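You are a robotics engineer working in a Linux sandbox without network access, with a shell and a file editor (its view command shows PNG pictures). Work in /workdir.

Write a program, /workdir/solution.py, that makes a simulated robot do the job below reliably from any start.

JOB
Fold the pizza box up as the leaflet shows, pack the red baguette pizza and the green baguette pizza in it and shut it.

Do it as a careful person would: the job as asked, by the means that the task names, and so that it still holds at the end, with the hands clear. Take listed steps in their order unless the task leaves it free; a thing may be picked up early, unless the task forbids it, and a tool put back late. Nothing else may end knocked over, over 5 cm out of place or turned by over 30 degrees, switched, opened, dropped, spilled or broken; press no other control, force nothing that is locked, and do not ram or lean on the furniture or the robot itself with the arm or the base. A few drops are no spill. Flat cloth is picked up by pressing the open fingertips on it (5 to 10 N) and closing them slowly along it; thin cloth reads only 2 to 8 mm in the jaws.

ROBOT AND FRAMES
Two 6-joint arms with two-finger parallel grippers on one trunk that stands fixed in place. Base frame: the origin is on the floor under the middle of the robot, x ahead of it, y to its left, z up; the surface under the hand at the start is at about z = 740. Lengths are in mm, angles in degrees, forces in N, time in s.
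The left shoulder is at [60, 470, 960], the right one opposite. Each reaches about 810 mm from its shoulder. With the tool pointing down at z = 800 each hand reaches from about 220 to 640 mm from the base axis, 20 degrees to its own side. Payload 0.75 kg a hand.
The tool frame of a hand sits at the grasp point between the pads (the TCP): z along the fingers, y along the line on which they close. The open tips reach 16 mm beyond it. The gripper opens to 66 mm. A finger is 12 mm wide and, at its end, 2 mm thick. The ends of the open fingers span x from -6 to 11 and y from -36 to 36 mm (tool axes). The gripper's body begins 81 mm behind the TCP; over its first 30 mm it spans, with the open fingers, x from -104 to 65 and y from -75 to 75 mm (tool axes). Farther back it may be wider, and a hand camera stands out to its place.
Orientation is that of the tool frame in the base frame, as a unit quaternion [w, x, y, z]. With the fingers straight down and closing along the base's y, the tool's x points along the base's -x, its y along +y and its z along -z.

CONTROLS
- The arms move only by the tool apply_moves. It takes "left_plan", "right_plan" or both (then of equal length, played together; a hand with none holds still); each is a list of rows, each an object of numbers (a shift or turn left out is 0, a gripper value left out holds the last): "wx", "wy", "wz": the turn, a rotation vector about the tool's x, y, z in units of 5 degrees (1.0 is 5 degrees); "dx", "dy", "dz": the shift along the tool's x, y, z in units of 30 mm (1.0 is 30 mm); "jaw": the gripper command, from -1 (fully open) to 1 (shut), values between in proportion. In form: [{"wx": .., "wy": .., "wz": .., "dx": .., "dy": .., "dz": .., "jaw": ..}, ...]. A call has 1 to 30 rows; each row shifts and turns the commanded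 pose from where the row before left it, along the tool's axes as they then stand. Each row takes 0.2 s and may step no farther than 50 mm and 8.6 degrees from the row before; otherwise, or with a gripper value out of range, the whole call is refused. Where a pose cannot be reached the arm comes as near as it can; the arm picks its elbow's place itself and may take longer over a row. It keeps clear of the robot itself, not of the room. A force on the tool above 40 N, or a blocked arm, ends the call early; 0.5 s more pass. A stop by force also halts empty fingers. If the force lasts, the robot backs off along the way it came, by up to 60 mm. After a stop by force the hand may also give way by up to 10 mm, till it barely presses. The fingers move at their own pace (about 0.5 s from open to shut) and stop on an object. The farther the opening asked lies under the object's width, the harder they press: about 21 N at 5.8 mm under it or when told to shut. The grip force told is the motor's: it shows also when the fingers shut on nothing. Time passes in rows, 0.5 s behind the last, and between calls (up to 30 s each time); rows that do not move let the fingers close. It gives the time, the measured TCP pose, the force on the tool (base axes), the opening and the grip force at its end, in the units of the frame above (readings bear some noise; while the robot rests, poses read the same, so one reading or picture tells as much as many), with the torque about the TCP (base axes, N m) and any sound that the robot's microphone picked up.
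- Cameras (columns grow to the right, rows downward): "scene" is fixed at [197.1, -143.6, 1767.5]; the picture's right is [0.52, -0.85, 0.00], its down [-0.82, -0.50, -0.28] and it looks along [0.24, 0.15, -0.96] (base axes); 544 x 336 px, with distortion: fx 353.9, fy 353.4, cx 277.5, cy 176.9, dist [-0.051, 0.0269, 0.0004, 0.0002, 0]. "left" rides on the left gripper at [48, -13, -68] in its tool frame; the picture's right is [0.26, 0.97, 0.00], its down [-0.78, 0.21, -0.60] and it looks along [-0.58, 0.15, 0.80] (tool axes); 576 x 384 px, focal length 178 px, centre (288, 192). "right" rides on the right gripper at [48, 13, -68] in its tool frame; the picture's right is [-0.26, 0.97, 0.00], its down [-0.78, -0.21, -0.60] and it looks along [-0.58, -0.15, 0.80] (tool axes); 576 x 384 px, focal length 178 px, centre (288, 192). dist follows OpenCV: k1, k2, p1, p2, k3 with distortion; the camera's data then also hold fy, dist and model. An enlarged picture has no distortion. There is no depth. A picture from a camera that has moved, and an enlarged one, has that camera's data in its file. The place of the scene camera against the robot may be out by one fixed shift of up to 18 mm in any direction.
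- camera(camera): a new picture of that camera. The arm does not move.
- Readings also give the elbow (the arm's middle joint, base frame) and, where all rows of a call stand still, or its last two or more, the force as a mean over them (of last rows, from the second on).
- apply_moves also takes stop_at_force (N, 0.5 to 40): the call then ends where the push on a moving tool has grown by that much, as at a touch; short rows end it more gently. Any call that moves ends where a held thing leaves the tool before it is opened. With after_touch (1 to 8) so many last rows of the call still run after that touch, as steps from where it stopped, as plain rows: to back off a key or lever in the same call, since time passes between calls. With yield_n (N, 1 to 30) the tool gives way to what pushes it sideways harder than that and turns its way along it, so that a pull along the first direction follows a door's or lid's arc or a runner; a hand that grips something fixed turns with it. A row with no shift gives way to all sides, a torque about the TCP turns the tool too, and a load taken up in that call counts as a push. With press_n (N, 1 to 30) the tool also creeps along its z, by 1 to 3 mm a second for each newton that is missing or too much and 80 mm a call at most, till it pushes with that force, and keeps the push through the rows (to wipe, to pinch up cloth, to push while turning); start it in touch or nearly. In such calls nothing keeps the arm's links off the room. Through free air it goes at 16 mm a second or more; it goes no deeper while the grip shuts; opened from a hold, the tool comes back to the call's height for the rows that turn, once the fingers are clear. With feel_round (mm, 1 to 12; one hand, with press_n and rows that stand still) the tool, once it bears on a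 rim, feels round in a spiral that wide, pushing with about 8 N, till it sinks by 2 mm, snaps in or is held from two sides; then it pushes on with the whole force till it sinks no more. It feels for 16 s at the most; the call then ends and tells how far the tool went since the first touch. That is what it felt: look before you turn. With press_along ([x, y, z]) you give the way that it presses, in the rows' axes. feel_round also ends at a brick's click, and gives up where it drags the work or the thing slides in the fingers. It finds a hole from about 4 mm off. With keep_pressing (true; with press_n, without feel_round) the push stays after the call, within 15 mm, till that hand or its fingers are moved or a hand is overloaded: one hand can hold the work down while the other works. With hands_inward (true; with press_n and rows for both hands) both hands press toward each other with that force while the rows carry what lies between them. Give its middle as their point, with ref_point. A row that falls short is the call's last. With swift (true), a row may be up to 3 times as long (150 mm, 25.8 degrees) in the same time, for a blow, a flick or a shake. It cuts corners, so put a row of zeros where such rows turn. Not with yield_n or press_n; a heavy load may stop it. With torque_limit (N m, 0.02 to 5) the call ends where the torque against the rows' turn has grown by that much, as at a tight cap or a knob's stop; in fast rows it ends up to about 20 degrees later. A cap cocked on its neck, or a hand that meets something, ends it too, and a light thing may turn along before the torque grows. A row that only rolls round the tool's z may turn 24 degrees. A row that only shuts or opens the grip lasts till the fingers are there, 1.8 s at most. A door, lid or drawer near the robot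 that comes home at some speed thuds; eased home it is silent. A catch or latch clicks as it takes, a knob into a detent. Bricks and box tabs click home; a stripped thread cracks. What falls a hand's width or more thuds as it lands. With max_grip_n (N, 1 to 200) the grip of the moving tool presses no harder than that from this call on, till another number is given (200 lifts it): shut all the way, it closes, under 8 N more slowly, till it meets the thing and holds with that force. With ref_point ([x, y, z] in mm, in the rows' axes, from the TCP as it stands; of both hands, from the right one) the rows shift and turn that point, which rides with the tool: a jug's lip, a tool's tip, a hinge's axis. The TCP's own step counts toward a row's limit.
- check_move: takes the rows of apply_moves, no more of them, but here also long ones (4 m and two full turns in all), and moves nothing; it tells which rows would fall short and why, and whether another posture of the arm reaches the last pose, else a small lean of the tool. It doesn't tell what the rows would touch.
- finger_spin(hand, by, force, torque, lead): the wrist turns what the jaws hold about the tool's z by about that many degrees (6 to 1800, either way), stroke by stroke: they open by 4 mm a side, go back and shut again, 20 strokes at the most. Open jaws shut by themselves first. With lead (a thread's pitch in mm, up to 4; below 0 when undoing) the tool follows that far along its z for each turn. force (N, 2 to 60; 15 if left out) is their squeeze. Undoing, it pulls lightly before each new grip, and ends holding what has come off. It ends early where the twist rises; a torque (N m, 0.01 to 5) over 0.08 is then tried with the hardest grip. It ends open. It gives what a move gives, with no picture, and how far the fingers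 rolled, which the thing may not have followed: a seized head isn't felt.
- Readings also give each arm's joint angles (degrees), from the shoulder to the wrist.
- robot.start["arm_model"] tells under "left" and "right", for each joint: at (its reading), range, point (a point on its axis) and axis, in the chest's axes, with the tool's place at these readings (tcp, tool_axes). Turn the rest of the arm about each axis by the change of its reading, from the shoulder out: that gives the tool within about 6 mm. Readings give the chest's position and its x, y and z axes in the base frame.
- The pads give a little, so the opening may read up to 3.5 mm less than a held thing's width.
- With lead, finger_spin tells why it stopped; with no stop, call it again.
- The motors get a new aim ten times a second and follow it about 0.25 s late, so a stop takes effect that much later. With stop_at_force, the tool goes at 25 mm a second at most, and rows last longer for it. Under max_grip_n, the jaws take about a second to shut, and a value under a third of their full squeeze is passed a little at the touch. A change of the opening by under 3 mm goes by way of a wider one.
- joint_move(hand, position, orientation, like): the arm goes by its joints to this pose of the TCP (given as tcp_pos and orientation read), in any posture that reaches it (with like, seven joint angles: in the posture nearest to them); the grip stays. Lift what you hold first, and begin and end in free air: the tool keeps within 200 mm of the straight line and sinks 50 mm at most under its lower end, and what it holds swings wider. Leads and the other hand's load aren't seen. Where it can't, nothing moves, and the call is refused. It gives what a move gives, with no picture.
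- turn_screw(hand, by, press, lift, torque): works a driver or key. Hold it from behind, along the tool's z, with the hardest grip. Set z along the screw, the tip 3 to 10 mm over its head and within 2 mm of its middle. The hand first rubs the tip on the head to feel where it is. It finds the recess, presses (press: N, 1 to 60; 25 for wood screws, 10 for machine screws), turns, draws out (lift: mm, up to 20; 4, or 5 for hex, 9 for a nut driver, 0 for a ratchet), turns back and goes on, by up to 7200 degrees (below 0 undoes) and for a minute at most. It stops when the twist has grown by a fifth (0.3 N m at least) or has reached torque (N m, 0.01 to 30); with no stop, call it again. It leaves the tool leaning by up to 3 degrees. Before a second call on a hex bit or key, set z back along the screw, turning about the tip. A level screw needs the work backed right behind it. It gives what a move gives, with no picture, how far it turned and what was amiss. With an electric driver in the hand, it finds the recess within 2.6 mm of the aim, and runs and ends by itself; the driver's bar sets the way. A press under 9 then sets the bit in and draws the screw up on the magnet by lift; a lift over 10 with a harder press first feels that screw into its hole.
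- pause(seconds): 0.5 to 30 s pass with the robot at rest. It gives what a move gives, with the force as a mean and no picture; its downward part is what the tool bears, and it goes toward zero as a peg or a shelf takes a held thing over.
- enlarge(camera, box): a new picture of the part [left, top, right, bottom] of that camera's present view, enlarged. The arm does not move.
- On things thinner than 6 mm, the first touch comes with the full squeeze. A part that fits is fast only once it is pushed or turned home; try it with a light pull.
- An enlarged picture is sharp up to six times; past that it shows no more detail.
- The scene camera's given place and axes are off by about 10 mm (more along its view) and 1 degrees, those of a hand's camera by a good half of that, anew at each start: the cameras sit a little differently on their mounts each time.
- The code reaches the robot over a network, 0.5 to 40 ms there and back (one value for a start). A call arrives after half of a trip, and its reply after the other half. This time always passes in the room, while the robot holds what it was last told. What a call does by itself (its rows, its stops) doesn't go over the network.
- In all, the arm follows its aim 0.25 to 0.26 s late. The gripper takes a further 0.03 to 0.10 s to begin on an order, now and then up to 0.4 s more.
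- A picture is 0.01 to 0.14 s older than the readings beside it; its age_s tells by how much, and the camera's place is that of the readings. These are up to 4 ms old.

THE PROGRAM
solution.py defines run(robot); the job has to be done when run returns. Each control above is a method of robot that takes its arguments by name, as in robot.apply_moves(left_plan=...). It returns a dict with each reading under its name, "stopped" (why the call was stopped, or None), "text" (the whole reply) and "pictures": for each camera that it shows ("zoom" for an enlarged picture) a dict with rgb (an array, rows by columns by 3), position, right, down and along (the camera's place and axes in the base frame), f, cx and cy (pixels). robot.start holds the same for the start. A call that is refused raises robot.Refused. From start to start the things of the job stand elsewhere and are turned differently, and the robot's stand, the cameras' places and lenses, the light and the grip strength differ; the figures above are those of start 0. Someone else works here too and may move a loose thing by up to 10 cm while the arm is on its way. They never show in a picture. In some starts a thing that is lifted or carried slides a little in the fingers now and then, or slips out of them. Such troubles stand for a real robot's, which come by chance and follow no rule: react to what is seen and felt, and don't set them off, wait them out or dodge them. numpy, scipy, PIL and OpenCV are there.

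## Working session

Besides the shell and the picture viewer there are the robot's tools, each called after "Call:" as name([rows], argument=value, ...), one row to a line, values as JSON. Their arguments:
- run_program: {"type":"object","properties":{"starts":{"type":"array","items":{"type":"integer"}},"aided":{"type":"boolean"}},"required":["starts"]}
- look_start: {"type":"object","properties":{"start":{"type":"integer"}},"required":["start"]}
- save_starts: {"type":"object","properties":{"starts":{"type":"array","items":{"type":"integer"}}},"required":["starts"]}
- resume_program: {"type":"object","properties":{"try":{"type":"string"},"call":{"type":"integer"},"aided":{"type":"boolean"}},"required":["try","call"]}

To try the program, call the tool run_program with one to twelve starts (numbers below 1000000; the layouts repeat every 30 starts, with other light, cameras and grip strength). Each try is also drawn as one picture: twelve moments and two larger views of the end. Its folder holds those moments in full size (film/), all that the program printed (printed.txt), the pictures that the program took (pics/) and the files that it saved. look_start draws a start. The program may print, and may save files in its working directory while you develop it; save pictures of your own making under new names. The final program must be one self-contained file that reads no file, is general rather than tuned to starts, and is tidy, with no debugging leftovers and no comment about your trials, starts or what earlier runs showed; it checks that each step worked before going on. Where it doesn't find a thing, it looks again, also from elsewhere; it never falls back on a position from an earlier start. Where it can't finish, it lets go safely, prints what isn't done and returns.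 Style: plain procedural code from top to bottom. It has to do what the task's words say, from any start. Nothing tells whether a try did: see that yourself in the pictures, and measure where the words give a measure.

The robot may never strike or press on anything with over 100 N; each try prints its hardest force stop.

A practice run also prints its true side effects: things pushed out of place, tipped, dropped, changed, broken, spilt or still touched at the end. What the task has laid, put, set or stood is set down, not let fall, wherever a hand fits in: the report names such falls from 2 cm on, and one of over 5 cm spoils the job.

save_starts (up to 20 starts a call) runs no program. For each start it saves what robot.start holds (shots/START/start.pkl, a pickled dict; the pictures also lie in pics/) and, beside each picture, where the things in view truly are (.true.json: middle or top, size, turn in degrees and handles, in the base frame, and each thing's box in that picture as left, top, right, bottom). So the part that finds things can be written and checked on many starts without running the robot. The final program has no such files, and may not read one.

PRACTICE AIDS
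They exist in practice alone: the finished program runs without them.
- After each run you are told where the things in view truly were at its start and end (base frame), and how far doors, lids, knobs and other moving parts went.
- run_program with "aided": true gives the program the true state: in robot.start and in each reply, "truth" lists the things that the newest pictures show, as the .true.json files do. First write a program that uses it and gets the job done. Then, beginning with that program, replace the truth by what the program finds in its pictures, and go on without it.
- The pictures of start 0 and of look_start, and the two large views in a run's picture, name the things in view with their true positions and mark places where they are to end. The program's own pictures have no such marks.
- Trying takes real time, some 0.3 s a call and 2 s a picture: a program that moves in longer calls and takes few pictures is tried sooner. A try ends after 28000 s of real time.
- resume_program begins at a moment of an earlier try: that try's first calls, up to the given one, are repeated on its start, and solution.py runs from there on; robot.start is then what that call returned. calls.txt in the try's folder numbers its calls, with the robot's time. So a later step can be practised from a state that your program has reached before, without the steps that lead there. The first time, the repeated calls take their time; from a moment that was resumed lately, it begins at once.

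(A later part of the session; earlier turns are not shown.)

```bash
cd /workdir; cat w/sight.py
```

```text
# ---------------------------------------------------------------- pictures

def develop(camera, raw):
    """A picture with its colour maps, its camera's place as well as it is known, and the balls that block its view."""
    smooth = cv2.GaussianBlur(raw['rgb'].astype(np.float32), (0, 0), 0.7) + 4
    palest = np.median(smooth[smooth[..., 2] >= np.percentile(smooth[..., 2], 96)], 0)
    u, _, vt = np.linalg.svd(np.array([raw['right'], raw['down'], raw['along']], float).T)
    eye = vec(*raw['position']), u @ vt
    if camera in HANDS:
        mount = ARM[camera].setdefault('mount', ride(inverse(read_pose(camera)), eye))
        q = motor_joints(camera)
        body = balls(camera, q + ARM[camera]['offset'], S['reply'][camera + '_opening'])[:FINGERS]
        pic = dict(raw, hand=camera, joints=q, eye=ride(true_pose(camera), mount), body=body)
    else:
        palest = S.setdefault('palest', palest)
        pic = dict(raw, eye=S.get('view', eye), body=np.concatenate([whole_arm(h, ARM[h]['q']) for h in HANDS]))
    red, green, blue = np.moveaxis(np.float32(smooth / palest), 2, 0)
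    return dict(pic, white=blue - 2 * np.maximum(red - blue, 0), hue=np.log(green / np.sqrt(red * blue)), warmth=np.log(red / blue),
                light=np.log(green))


def picture(camera):
    reply = S['robot'].camera(camera=camera)
    seen(reply)
    return develop(camera, reply['pictures'][camera])


def close_up(points, margin):
    """An enlarged picture of the part of the scene that holds the points."""
    whole = develop('scene', S['robot'].start['pictures']['scene'])
    uv, depth = project(whole, whole['eye'], points)
    margin, size = margin * whole['f'] / depth.min(), vec(*whole['rgb'].shape[1::-1])
    box = np.r_[np.clip(uv.min(0) - margin, 0, size - 40), np.clip(uv.max(0) + margin, 40, size)]
    reply = S['robot'].enlarge(camera='scene', box=[int(x) for x in box])
    seen(reply)
    return develop('scene', reply['pictures']['zoom'])


def seen(reply):
    pass


def project(pic, eye, points):
    """Pixels of the points and their depths."""
    q = (points - eye[0]) @ eye[1]
    depth = np.maximum(q[:, 2], 1e-3)
    x, y = q[:, 0] / depth, q[:, 1] / depth
    if pic.get('dist') is not None:
        k1, k2, p1, p2, k3 = pic['dist']
        r2 = np.minimum(x * x + y * y, 1.5)
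        g = 1 + k1 * r2 + k2 * r2 ** 2 + k3 * r2 ** 3
        x, y = x * g + 2 * p1 * x * y + p2 * (r2 + 2 * x * x), y * g + p1 * (r2 + 2 * y * y) + 2 * p2 * x * y
    return np.c_[pic['f'] * x + pic['cx'] - 0.5, pic.get('fy', pic['f']) * y + pic['cy'] - 0.5], q[:, 2]


def hidden(eye, points, body):
    """Which points lie behind the balls."""
    rays, centres = points - eye, body[:, :3] - eye
    rays /= np.linalg.norm(rays, axis=1)[:, None]
    along = np.maximum(rays @ centres.T, 0)
    return ((centres ** 2).sum(1) - along ** 2 < (body[:, 3] + 0.012 * along) ** 2).any(1)


def level_grid(middle, half, step):
    """A square of points on a level plane: rows along x, columns along y."""
    x, y = np.mgrid[-half:half + 1, -half:half + 1] * step
    return middle + np.stack([x, y, 0 * x], 2)


def sample(pic, image, grid):
    """What an image of the picture shows at the grid's points. Not a number where they are out of sight."""
    points = grid.reshape(-1, 3)
    uv, depth = project(pic, pic['eye'], points)
    uv[(depth < 20) | hidden(pic['eye'][0], points, pic['body'])] = -99
    uv = np.clip(uv, -99, 9999).reshape(*grid.shape[:2], 2).astype(np.float32)
    return cv2.remap(image, uv[..., 0], uv[..., 1], cv2.INTER_LINEAR, borderValue=np.nan)


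def search(top, grid, template, turns):
    """How well a template fits a view from above at best, and at which x, y and turn."""
    half, found = len(template) // 2, []
    for yaw in turns:
        turned = cv2.warpAffine(np.float32(template), cv2.getRotationMatrix2D((half, half), float(yaw), 1), template.shape)
        match = cv2.matchTemplate(np.float32(np.nan_to_num(top)), turned, cv2.TM_CCORR)
        i, j = np.unravel_index(match.argmax(), match.shape)
        found.append((match[i, j], *grid[i + half, j + half, :2], yaw))
    return max(found)[0], vec(*max(found)[1:])


# ---------------------------------------------------------------- seeing the box

def make_slab(name):
    """A panel's bounding planes, how squarely each must be seen to look pale, and points and directions on its edges."""
    outline, planes, edges = np.array(PANELS[name][3], float), [(0, 0, 1, CARD, 0), (0, 0, -1, 0, 0.17)], []
    creases = [PANELS[n][1:3] for n in PANELS if name in (n, PANELS[n][0]) and n != 'base']
    hull = cv2.convexHull(np.float32(outline))[:, 0].astype(float)
    for a, b in zip(hull, np.roll(hull, -1, 0)):
        normal = unit(vec(b[1] - a[1], a[0] - b[0]))
        cut = all(abs(((a + b) / 2 - point) @ out) > 1 for point, out in creases)
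        planes.append((*normal, 0, normal @ a, 2 * cut))
    for a, b in zip(outline, np.roll(outline, -1, 0)):
        n = int(np.linalg.norm(b - a) / 7 + 0.5)
        edges += [(*(a + (b - a) * (k + 0.5) / n), z, *unit(b - a), 0) for k in range(n) for z in (0, CARD)]
    return np.array(planes, float), np.array(edges)


SLABS = {name: make_slab(name) for name in PANELS}
FRONT = ('front wall', 'wall top', 'inner wall')
BACK = ('back wall', 'lid', 'flap')
SIDES = ('far side', 'near side')
FRONT_EARS = ('far front ear', 'near front ear')
EARS = ('far back ear', 'near back ear') + FRONT_EARS
WINGS = ('far wing', 'near wing')
HINGES = [(name,) for name in PANELS if name != 'base'] + [FRONT, BACK]


def all_poses(box, fold):
    poses = {'base': box}
    for name, (parent, point, out, _) in list(PANELS.items())[1:]:
        R, point = turn(vec(out[1], -out[0], 0) * fold[name]), vec(*point, CARD / 2)
        poses[name] = ride(poses[parent], (point - R @ point, R))
    return poses


def cast(eye, rays, poses):
    """Which rays first meet a pale face of the card, and which meet the card at all."""
    nearest, found = np.full(len(rays), np.inf), np.zeros(len(rays), bool)
    rays = rays / np.linalg.norm(rays, axis=1)[:, None]
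    for name, (planes, _) in SLABS.items():
        normals = planes[:, :3] @ poses[name][1].T
        slope = normals @ rays.T + 1e-9
        t = (planes[:, 3] - normals @ (eye - poses[name][0]))[:, None] / slope
        entries = np.where(slope < 0, t, 0)
        entry = entries.max(0)
        hit = np.flatnonzero((entry < np.where(slope > 0, t, np.inf).min(0)) & (entry < nearest))
        face = entries[:, hit].argmax(0)
        nearest[hit], found[hit] = entry[hit], -slope[face, hit] > planes[face, 4]
    return found, nearest < np.inf


def borders(pic, box, fold):
    """Where the picture should step from pale card to something else: panels, flat points, pixels, directions."""
    poses, eye = all_poses(box, fold), pic['eye']
    panel = np.concatenate([np.full(len(SLABS[n][1]), k) for k, n in enumerate(PANELS)])
    flat = np.concatenate([SLABS[n][1][:, :3] for n in PANELS])
    points = np.concatenate([carried(poses[n], SLABS[n][1][:, :3]) for n in PANELS])
    ways = np.concatenate([SLABS[n][1][:, 3:] @ poses[n][1].T for n in PANELS])
    rays = points - eye[0]
    aside = np.cross(rays, ways)
    length = np.linalg.norm(aside, axis=1) / np.linalg.norm(rays, axis=1)
    aside /= (length[:, None] + 1e-9) * pic['f']
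    before, behind = cast(eye[0], np.r_[rays - 0.1 * aside, rays + 0.1 * aside], poses)[0].reshape(2, -1)
    aside[behind] *= -1
    k = np.flatnonzero((before != behind) & (length > 0.35))
    before, behind = cast(eye[0], np.r_[rays[k] - 1.2 * aside[k], rays[k] + 1.2 * aside[k]], poses)[0].reshape(2, -1)
    k = k[before & ~behind & ~hidden(eye[0], points[k], pic['body'])]
    uv, depth = project(pic, eye, points[k])
    across = project(pic, eye, points[k] + aside[k])[0] - uv
    inside = (depth > 25) & (uv > 4).all(1) & (uv < vec(*pic['white'].shape[::-1]) - 5).all(1)
    return panel[k][inside], flat[k][inside], uv[inside], across[inside] / np.linalg.norm(across[inside], axis=1)[:, None]


def steps_at(pic, uv, across, radius):
    """How far off the nearest fall in whiteness lies from each pixel, and how clear it is (0 to 1)."""
    s = np.arange(-radius - 1.5, radius + 1.51, 0.5)
    grid = np.float32(uv[:, None] + s[None, :, None] * across[:, None])
    if not len(uv):
        return np.zeros(0), np.zeros(0)
    white = cv2.remap(pic['white'], grid[..., 0], grid[..., 1], cv2.INTER_LINEAR, borderMode=cv2.BORDER_REPLICATE)
    fall, s, k = white[:, :-4] - white[:, 4:], s[2:-2], np.arange(len(uv))
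    peak = (fall[:, 1:-1] >= fall[:, :-2]) & (fall[:, 1:-1] > fall[:, 2:])
    i = (np.minimum(fall[:, 1:-1], 0.25) * peak * (1 - 0.5 * np.abs(s[1:-1]) / radius)).argmax(1) + 1
    a, b, c = fall[k, i - 1], fall[k, i], fall[k, i + 1]
    off = s[i] + np.clip(0.25 * (a - c) / np.minimum(a - 2 * b + c, -1e-6), -0.5, 0.5)
    return off, np.clip(b / 0.12 - 0.4, 0, 1) * peak[k, i - 1]


def support(pic, box, fold, within=1.2):
    """For each expected border point, its panel and how well the picture bears it out (0 to 1)."""
    panel, _, uv, across = borders(pic, box, fold)
    off, clear = steps_at(pic, uv, across, 2 * within)
    return panel, clear * np.exp(-(off / within) ** 2)


def merit(pic, box, fold, within=1.2):
    return (support(pic, box, fold, within)[1] - 0.3).sum()


def fit_box(pic, box, fold, doubt, radii):
    """Draws the box's place and folds to the borders in the picture. Doubt tells how far each fold may be out."""
    free = [name for name in doubt if doubt[name] > 0]
    first, spread = np.r_[numbers_of(box), [fold[n] for n in free]], vec(30, 30, 8, *[doubt[n] for n in free])
    state = lambda x: (box_pose(x[:3]), {**fold, **dict(zip(free, x[3:]))})
    x = first
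    for radius in radii:
        panel, flat, uv, across = borders(pic, *state(x))
        off, clear = steps_at(pic, uv, across, radius)

        def errors(x):
            p, R = (np.array(part)[panel] for part in zip(*all_poses(*state(x)).values()))
            pixels = project(pic, pic['eye'], p + np.einsum('nij,nj->ni', R, flat))[0]
            return ((pixels - uv) * across).sum(1) - off

        slopes = np.array([errors(x + 0.01 * d) - errors(x) for d in np.eye(len(x))]).T / 0.01
        step = np.zeros(len(x))
        for scale in np.geomspace(radius, radius / 4, 4):
            weight = clear / (1 + ((slopes @ step - off) / scale) ** 2) / (2 * scale) ** 2
            step = np.linalg.solve(slopes.T * weight @ slopes + np.diag(spread ** -2), slopes.T @ (weight * off) - (x - first) / spread ** 2)
        x = x + step
    return state(x)


def box_dots(fold=None):
    return np.concatenate([carried(pose, DOTS[name]) for name, pose in all_poses(S['box'], fold or S['fold']).items()])


def shadow_of_box(pic, grid):
    """The cells of a grid that the box covers in the picture."""
    met = cast(pic['eye'][0], grid.reshape(-1, 3) - pic['eye'][0], all_poses(S['box'], S['fold']))[1]
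    return np.uint8(met.reshape(grid.shape[:2]))


def grown(mask, cells):
    return cv2.dilate(np.uint8(mask), cv2.getStructuringElement(cv2.MORPH_ELLIPSE, (2 * cells + 1, 2 * cells + 1)))


def spot_box(pic, reach, most):
    """Roughly where the box's pale shape lies, within some reach and turn of where it was."""
    half = int(np.linalg.norm(box_dots() - S['box'][0], axis=1).max() / 4) + 12
    inside = shadow_of_box(pic, level_grid(S['box'][0], half, 4)).astype(int)
    template = 0.3 * inside + (grown(1 - inside, 6) & inside) - (grown(inside, 6) - inside)
    grid = level_grid(S['box'][0], half + reach // 4, 4)
    top = np.clip((sample(pic, pic['white'], grid) - 0.45) / 0.15, -1, 1)
    return box_pose(search(top, grid, template, np.arange(-most, most + 1, 3))[1] + (0, 0, box_numbers()[2]))


def follow_box(pic, beliefs, worked):
    """The box's place and folds that explain the picture best. The first belief is the likeliest."""
    hoped = beliefs[0][1]
    doubt = {name: 10 if name in worked else 3 if angle > 2 else 0.5 for name, angle in hoped.items() if name != 'base'}
    worth = lambda state, within=1.2: merit(pic, *state, within) - sum(
        6 * min(1, ((state[1][name] - hoped[name]) / 12) ** 2) for name in doubt)
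    best = max((fit_box(pic, *belief, doubt, (6, 4, 2.5, 2)) for belief in beliefs), key=worth)
    for names in HINGES if borne_out(pic, *best) > 0.35 else ():
        panel, borne = support(pic, *best, 2)
        borne = borne[np.isin(panel, [list(PANELS).index(n) for n in family(names[0])])]
        if (len(borne) > 5 and borne.mean() < 0.55) or (len(names) == 1 and names[0] in worked):
            spread = np.arange(40 * len(names) ** 2)[:, None] * vec(0.618034, 0.754878, 0.569840)[:len(names)] % 1
            guesses = [(best[0], {**best[1], **dict(zip(names, 125 * part - 5))}) for part in spread]
            guesses.sort(key=lambda state: -worth(state, 1 + len(names)))
            loose = {**doubt, **dict.fromkeys(names, 10)}
            best = max([best] + [fit_box(pic, *guess, loose, (6, 4, 2)) for guess in guesses[:3 * len(names)]], key=worth)
    return best


def borne_out(pic, box, fold):
    borne = support(pic, box, fold, 1.5)[1]
    return borne.sum() / max(len(borne), 40)


# ---------------------------------------------------------------- seeing the pizzas and the rest of the table

SAUCE = 16          # the height of the sauce over a pizza's underside
BOARD = 12
PIZZAS = ('red', 'green')


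def spot_pizza(pic, name, middle, reach, step, turns):
    """How well the pizza's oval of sauce is seen (about 0.5 at best), and its frame if it lies at the middle's height."""
    half = int(84 / step)
    x, y, _ = np.moveaxis(level_grid(np.zeros(3), half, step), 2, 0)
    oval = lambda more, x=x, y=y: np.abs(x / (16 + more)) ** 3 + np.abs(y / (63 + more)) ** 3 < 1
    template = np.mean([oval(more) * 2 for more in (-1, 1, 3, 5, 7)], 0) - oval(19)
    grid = level_grid(middle + UP * SAUCE, half + int(reach / step), step)
    hue, warmth, light = (sample(pic, pic[key], grid) for key in ('hue', 'warmth', 'light'))
    hue -= np.nanmedian(np.r_[hue.ravel(), 0])
    sauce = np.clip((-hue - 0.1) / 0.1 if name == 'red' else (hue - 0.3 * np.maximum(warmth - 0.15, 0) - 0.04) / 0.07, 0, 1)
    too_thick = 1 - grown(np.nan_to_num(sauce) < 0.3, int(24 / step))
    sauce[grown(too_thick, int(27 / step)) > 0] = 0
    for _ in range(5):
        match, place = search(sauce, grid, template, turns)
        pizza = vec(*place[:2], middle[2]), rot_z(place[2])
        across, along, _ = np.moveaxis((grid - pizza[0]) @ pizza[1], 2, 0)
        near, spine = oval(10, across, along), (np.abs(across) < 6) & (np.abs(along) < 50)
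        topping = (sauce < 0.7) & (warmth > 0.15) & (light > np.median(np.r_[light[near & (sauce > 0.7)], 0]) + 0.06)
        if topping[spine].mean() > 0.2 and np.isnan(sauce[near]).mean() < 0.15:
            return match / oval(0).sum(), pizza
        sauce[near] *= 0
    return 0, pizza


def survey(pic):
    """Notes the table's near edge, the outlines of low things, balls for the tall things behind, and the pizzas."""
    grid = level_grid(vec(480, 130, TABLE), 100, 6)[45:155]
    white, hue, warmth, light = (sample(pic, pic[key], grid) for key in ('white', 'hue', 'warmth', 'light'))
    x = grid[..., 0]
    known = np.isfinite(hue) & (grown(shadow_of_box(pic, grid), 2) == 0)
    wood = known & (warmth > 0.15) & (white < 0.5)
    bare = known & (np.abs(hue - np.median(hue[wood])) < 0.07) & (np.abs(warmth - np.median(warmth[wood])) < 0.11)
    bare &= light > median_filter(np.where(bare, light, np.median(light[bare])), 19) - 0.3
    first = bare.argmax(0)
    S['edge'] = np.median(x[first, 0][(first > 0) & known[first - 1, np.arange(len(first))] & (x[first, 0] < 330)])
    filled = cv2.morphologyEx(np.uint8(known & ~bare & (x > S['edge'] + 15)), cv2.MORPH_OPEN, np.ones((3, 3))) > 0
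    tall = cv2.morphologyEx(np.uint8(filled & (x > 500) & (warmth < 0.15)), cv2.MORPH_OPEN, np.ones((11, 11))) > 0
    S['clutter'] = grid[filled & (grown(~filled, 2) > 0)][:, :2]
    feet = grid[tall.argmax(0), np.arange(len(first))][tall.any(0)][::4]
    S['things'] = np.reshape([(x + 30 + 0.58 * z, y, TABLE + z, 30) for x, y, _ in feet for z in range(0, 270, 35)], (-1, 4))
    for name in set(PIZZAS) - set(S['packed']):
        match, pizza = spot_pizza(pic, name, vec(430, 0, TABLE + BOARD), 480, 3, range(0, 180, 9))
        if match > 0.2:
            S['pizzas'][name] = pizza


def rest_places(h):
    """Postures at the hand's own side, those first that hide least of the table's middle from the scene camera."""
    eye = develop('scene', S['robot'].start['pictures']['scene'])['eye'][0]
    points, found = level_grid(vec(420, 120, TABLE), 15, 30)[9:22].reshape(-1, 3), []
    for x, y, z in product((270, 330, 400), (400, 470, 540, 620), (1000, 1080)):
        q, margin = joints_for(h, (vec(x, -y * SIGN[h], z), axes(-UP, vec(0, 1, 0))), np.zeros(6))
        if margin > 10:
            found.append((hidden(eye, points, whole_arm(h, q)).sum() + y / 25 + z / 25, q))
    return [q for _, q in sorted(found, key=lambda entry: entry[0])]


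def look(before=None):
    """Parks the hands and finds the box's place and folds anew. They may also still be as they were before."""
    folds = [S['fold']] + ([before] if before else [])
    worked = [name for name in PANELS if before and abs(before[name] - S['fold'][name]) > 1]
    found = []
    for reach in (0, 160, 260):
        if reach > 200:
            for h in HANDS:
                ARM[h]['park'] = next(q for q in rest_places(h) if np.abs(q - ARM[h]['park']).max() > 20)
        park()
        if reach:
            S['box'] = spot_box(picture('scene'), reach, 60)
        pic = close_up(np.concatenate([box_dots(fold) for fold in folds]), 40)
        state = follow_box(pic, list(product((S['box'], spot_box(pic, 40, 9)), folds)), worked)
        found.append((borne_out(pic, *state), state))
        share, state = max(found, key=lambda entry: entry[0])
        if share > (0.55 if reach else 0.72):
            S['box'], S['fold'] = state
            S['share'] = share
            return
    raise Trouble('the box is not to be seen')


def check_unmoved():
    """Makes sure that the box still lies where it was seen."""
    pic, fold = close_up(box_dots(), 60), S['fold']
    box = fit_box(pic, S['box'], fold, {}, (5, 3, 2))[0]
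    if borne_out(pic, box, fold) < 0.6:
        box = max(box, fit_box(pic, spot_box(pic, 120, 30), fold, {}, (8, 5, 3, 2))[0], key=lambda box: merit(pic, box, fold))
    S['check'] = borne_out(pic, S['box'], fold), borne_out(pic, box, fold), numbers_of(box) - box_numbers()
    if np.abs(numbers_of(box) - box_numbers()).max() > 3 and merit(pic, box, fold) > merit(pic, S['box'], fold) + 15:
        raise Trouble('the box has been moved')


def find_pizza(name):
    """Looks for a pizza with the scene camera, and failing that with a hand's camera from over the table."""
    for h, y in ((None, 0), ('right', -280), ('right', -60), ('left', 120), ('left', 340)):
        if h:
            travel(h, joints_for(h, (vec(330, y, 1030), axes(-UP, vec(0, 1, 0))))[0], 66)
        match, pizza = spot_pizza(picture(h or 'scene'), name, vec(430, 0, TABLE + BOARD), 480, 3, range(0, 180, 9))
        park()
        if not h and match > 0.15:
            match, pizza = spot_pizza(close_up(pizza[0][None], 110), name, pizza[0], 24, 1, numbers_of(pizza)[2] + np.arange(-12, 13))
        S['match'] = match
        if match > 0.25:
            S['pizzas'][name] = pizza
            return
    raise Trouble(f'the {name} pizza is not to be seen')


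# ---------------------------------------------------------------- calibration

def misfit(pic, eye, match):
    points, pixels, across = match
    return ((project(pic, eye, points)[0] - pixels) * across).sum(1)


def match_blank(pic, box):
    """Fits the camera's pose to the flat blank. Gives that pose in the box frame and the borders that agree."""
    start, x = ride(inverse(box), pic['eye']), np.zeros(6)
    for radius in (20, 14, 9, 6, 4, 2.5, 2.5):
        _, flat, uv, across = borders(pic, ride(pic['eye'], inverse(nudged(start, x))), S['fold'])
        off, clear = steps_at(pic, uv, across, radius)
        match = tuple(part[clear > 0.5] for part in (flat, uv + across * off[:, None], across))
        x = least_squares(lambda x: np.r_[misfit(pic, nudged(start, x), match) * 8 / radius, x[:3] / 10, x[3:] / 2],
                          x, loss='cauchy').x
    good = np.abs(misfit(pic, nudged(start, x), match)) < 1
    return nudged(start, x), tuple(part[good] for part in match)


def viewpoints(h, count):
    """Postures, as unlike each other as can be, from which the hand's camera sees much of the blank's edge."""
    rng, pic = np.random.default_rng(0), S['robot'].start['pictures'][h]
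    edge, options = carried(S['box'], [(u, v, 0) for u, v in mirrored(HALF_OUTLINE)]), []
    for _ in range(4000):
        z = rot_z(rng.uniform(0, 360)) @ rot_y(rng.uniform(0, 50)) @ -UP
        pose = (vec(rng.uniform(260, 500), S['box'][0][1] + rng.uniform(-220, 220), rng.uniform(830, 950)),
                axes(z, rot_z(rng.uniform(0, 360))[:, 0]))
        corners, eye = carried(pose, list(product((-104, 65), (-75, 75), [-81]))), ride(pose, ARM[h]['mount'])
        if corners[:, 2].min() < 850 or corners[:, 0].max() > 570 or corners[:, 0].min() < 200 or eye[1][2, 2] > -0.65:
            continue
        q, margin = joints_for(h, pose, np.zeros(6))
        uv, depth = project(pic, eye, edge)
        free = (depth > 50) & (np.abs(uv[:, 0] - 288) < 280) & (uv[:, 1] > 5)
        free &= (uv[:, 1] < 130) | ((np.abs(uv[:, 0] - 288) < 60) & (uv[:, 1] < 380))
        if margin > 10 and abs(q[3]) < 80 and q[4] > 20 and abs(q[5]) < 150 and free.mean() > 0.3:
            options.append(q)
    weight = vec(2, 1, 1, 1.5, 1.5, 0.6)
    chosen = options[:1]
    while len(chosen) < min(count, len(options)):
        chosen.append(max(options, key=lambda q: min(np.linalg.norm((q - c) * weight) for c in chosen)))
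    return sorted(chosen, key=lambda q: q[5] * SIGN[h])


def adjust(pictures):
    """Joint offsets, shoulder places, camera mounts and the blank's pose that explain all the pictures."""
    first = box_numbers()
    spread = np.r_[30, 30, 10, np.tile([1.5] * 3 + [2.5] * 3 + [3] * 3 + [6] * 3 + [0.6] * 3, 2)]

    def parts(x, h):
        y = x[3 + 15 * HANDS.index(h):][:15]
        return y[:6], shoulder(h) + y[6:9], nudged(ARM[h]['mount'], y[9:])

    def errors(x, pic):
        offset, root, mount = parts(x, pic['hand'])
        eye = ride(chain(root, pic['joints'] + offset), mount)
        return misfit(pic, ride(inverse(box_pose(first + x[:3])), eye), pic['match'])

    x = np.zeros(len(spread))
    for softness in (4, 0.7):
        x = least_squares(lambda x: np.concatenate([errors(x, p) / softness for p in pictures] + [3 * x / spread]),
                          x, loss='soft_l1', x_scale=spread, max_nfev=15).x
    return {h: parts(x, h) for h in HANDS}, box_pose(first + x[:3]), [np.median(np.abs(errors(x, p))) for p in pictures]


def view_of_blank():
    """Finds the flat blank with the scene camera. Gives the camera's pose in the box frame."""
    S['box'] = spot_box(picture('scene'), 220, 60)
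    pic = close_up(box_dots(), 30)
    eye, match = match_blank(pic, S['box'])
    S['box'] = fit_box(pic, S['box'], S['fold'], {}, (8, 5, 3))[0]
    if len(match[0]) < 150:
        raise Trouble('the blank is not to be seen')
    return eye


def calibrate():
    """Shows the flat blank to both hands' cameras from many postures, and learns the arms' and the cameras' errors."""
    for h in HANDS:
        develop(h, S['robot'].start['pictures'][h])
        ARM[h]['park'] = rest_places(h)[0]
    go(**{h: swing(h, ARM[h]['park'], opening=66) for h in HANDS})
    view_of_blank()
    survey(picture('scene'))
    for _ in range(3):
        pictures, before = [], box_numbers()
        for h in HANDS:
            for q in viewpoints(h, 9):
                travel(h, q, 66)
                pic = picture(h)
                pic['match'] = match_blank(pic, spot_box(pic, 70, 9))[1]
                pictures += [pic] if len(pic['match'][0]) > 60 else []
            park(h)
        eye = view_of_blank()
        if np.abs(box_numbers() - before).max() > 2 or min(sum(p['hand'] == h for p in pictures) for h in HANDS) < 4:
            continue
        arms, box, errors = adjust(pictures)
        S['calibration'] = len(pictures), np.median(errors), max(errors), numbers_of(box)
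        if np.median(errors) < 0.7:
            S['box'], S['view'] = box, ride(box, eye)
            for h in HANDS:
                ARM[h]['offset'], ARM[h]['root'], ARM[h]['mount'] = arms[h]
                ARM[h]['q'] = ARM[h]['park'] = ARM[h]['q'] + ARM[h]['offset']
            survey(picture('scene'))
            return
    raise Trouble('the arms cannot be calibrated')
```

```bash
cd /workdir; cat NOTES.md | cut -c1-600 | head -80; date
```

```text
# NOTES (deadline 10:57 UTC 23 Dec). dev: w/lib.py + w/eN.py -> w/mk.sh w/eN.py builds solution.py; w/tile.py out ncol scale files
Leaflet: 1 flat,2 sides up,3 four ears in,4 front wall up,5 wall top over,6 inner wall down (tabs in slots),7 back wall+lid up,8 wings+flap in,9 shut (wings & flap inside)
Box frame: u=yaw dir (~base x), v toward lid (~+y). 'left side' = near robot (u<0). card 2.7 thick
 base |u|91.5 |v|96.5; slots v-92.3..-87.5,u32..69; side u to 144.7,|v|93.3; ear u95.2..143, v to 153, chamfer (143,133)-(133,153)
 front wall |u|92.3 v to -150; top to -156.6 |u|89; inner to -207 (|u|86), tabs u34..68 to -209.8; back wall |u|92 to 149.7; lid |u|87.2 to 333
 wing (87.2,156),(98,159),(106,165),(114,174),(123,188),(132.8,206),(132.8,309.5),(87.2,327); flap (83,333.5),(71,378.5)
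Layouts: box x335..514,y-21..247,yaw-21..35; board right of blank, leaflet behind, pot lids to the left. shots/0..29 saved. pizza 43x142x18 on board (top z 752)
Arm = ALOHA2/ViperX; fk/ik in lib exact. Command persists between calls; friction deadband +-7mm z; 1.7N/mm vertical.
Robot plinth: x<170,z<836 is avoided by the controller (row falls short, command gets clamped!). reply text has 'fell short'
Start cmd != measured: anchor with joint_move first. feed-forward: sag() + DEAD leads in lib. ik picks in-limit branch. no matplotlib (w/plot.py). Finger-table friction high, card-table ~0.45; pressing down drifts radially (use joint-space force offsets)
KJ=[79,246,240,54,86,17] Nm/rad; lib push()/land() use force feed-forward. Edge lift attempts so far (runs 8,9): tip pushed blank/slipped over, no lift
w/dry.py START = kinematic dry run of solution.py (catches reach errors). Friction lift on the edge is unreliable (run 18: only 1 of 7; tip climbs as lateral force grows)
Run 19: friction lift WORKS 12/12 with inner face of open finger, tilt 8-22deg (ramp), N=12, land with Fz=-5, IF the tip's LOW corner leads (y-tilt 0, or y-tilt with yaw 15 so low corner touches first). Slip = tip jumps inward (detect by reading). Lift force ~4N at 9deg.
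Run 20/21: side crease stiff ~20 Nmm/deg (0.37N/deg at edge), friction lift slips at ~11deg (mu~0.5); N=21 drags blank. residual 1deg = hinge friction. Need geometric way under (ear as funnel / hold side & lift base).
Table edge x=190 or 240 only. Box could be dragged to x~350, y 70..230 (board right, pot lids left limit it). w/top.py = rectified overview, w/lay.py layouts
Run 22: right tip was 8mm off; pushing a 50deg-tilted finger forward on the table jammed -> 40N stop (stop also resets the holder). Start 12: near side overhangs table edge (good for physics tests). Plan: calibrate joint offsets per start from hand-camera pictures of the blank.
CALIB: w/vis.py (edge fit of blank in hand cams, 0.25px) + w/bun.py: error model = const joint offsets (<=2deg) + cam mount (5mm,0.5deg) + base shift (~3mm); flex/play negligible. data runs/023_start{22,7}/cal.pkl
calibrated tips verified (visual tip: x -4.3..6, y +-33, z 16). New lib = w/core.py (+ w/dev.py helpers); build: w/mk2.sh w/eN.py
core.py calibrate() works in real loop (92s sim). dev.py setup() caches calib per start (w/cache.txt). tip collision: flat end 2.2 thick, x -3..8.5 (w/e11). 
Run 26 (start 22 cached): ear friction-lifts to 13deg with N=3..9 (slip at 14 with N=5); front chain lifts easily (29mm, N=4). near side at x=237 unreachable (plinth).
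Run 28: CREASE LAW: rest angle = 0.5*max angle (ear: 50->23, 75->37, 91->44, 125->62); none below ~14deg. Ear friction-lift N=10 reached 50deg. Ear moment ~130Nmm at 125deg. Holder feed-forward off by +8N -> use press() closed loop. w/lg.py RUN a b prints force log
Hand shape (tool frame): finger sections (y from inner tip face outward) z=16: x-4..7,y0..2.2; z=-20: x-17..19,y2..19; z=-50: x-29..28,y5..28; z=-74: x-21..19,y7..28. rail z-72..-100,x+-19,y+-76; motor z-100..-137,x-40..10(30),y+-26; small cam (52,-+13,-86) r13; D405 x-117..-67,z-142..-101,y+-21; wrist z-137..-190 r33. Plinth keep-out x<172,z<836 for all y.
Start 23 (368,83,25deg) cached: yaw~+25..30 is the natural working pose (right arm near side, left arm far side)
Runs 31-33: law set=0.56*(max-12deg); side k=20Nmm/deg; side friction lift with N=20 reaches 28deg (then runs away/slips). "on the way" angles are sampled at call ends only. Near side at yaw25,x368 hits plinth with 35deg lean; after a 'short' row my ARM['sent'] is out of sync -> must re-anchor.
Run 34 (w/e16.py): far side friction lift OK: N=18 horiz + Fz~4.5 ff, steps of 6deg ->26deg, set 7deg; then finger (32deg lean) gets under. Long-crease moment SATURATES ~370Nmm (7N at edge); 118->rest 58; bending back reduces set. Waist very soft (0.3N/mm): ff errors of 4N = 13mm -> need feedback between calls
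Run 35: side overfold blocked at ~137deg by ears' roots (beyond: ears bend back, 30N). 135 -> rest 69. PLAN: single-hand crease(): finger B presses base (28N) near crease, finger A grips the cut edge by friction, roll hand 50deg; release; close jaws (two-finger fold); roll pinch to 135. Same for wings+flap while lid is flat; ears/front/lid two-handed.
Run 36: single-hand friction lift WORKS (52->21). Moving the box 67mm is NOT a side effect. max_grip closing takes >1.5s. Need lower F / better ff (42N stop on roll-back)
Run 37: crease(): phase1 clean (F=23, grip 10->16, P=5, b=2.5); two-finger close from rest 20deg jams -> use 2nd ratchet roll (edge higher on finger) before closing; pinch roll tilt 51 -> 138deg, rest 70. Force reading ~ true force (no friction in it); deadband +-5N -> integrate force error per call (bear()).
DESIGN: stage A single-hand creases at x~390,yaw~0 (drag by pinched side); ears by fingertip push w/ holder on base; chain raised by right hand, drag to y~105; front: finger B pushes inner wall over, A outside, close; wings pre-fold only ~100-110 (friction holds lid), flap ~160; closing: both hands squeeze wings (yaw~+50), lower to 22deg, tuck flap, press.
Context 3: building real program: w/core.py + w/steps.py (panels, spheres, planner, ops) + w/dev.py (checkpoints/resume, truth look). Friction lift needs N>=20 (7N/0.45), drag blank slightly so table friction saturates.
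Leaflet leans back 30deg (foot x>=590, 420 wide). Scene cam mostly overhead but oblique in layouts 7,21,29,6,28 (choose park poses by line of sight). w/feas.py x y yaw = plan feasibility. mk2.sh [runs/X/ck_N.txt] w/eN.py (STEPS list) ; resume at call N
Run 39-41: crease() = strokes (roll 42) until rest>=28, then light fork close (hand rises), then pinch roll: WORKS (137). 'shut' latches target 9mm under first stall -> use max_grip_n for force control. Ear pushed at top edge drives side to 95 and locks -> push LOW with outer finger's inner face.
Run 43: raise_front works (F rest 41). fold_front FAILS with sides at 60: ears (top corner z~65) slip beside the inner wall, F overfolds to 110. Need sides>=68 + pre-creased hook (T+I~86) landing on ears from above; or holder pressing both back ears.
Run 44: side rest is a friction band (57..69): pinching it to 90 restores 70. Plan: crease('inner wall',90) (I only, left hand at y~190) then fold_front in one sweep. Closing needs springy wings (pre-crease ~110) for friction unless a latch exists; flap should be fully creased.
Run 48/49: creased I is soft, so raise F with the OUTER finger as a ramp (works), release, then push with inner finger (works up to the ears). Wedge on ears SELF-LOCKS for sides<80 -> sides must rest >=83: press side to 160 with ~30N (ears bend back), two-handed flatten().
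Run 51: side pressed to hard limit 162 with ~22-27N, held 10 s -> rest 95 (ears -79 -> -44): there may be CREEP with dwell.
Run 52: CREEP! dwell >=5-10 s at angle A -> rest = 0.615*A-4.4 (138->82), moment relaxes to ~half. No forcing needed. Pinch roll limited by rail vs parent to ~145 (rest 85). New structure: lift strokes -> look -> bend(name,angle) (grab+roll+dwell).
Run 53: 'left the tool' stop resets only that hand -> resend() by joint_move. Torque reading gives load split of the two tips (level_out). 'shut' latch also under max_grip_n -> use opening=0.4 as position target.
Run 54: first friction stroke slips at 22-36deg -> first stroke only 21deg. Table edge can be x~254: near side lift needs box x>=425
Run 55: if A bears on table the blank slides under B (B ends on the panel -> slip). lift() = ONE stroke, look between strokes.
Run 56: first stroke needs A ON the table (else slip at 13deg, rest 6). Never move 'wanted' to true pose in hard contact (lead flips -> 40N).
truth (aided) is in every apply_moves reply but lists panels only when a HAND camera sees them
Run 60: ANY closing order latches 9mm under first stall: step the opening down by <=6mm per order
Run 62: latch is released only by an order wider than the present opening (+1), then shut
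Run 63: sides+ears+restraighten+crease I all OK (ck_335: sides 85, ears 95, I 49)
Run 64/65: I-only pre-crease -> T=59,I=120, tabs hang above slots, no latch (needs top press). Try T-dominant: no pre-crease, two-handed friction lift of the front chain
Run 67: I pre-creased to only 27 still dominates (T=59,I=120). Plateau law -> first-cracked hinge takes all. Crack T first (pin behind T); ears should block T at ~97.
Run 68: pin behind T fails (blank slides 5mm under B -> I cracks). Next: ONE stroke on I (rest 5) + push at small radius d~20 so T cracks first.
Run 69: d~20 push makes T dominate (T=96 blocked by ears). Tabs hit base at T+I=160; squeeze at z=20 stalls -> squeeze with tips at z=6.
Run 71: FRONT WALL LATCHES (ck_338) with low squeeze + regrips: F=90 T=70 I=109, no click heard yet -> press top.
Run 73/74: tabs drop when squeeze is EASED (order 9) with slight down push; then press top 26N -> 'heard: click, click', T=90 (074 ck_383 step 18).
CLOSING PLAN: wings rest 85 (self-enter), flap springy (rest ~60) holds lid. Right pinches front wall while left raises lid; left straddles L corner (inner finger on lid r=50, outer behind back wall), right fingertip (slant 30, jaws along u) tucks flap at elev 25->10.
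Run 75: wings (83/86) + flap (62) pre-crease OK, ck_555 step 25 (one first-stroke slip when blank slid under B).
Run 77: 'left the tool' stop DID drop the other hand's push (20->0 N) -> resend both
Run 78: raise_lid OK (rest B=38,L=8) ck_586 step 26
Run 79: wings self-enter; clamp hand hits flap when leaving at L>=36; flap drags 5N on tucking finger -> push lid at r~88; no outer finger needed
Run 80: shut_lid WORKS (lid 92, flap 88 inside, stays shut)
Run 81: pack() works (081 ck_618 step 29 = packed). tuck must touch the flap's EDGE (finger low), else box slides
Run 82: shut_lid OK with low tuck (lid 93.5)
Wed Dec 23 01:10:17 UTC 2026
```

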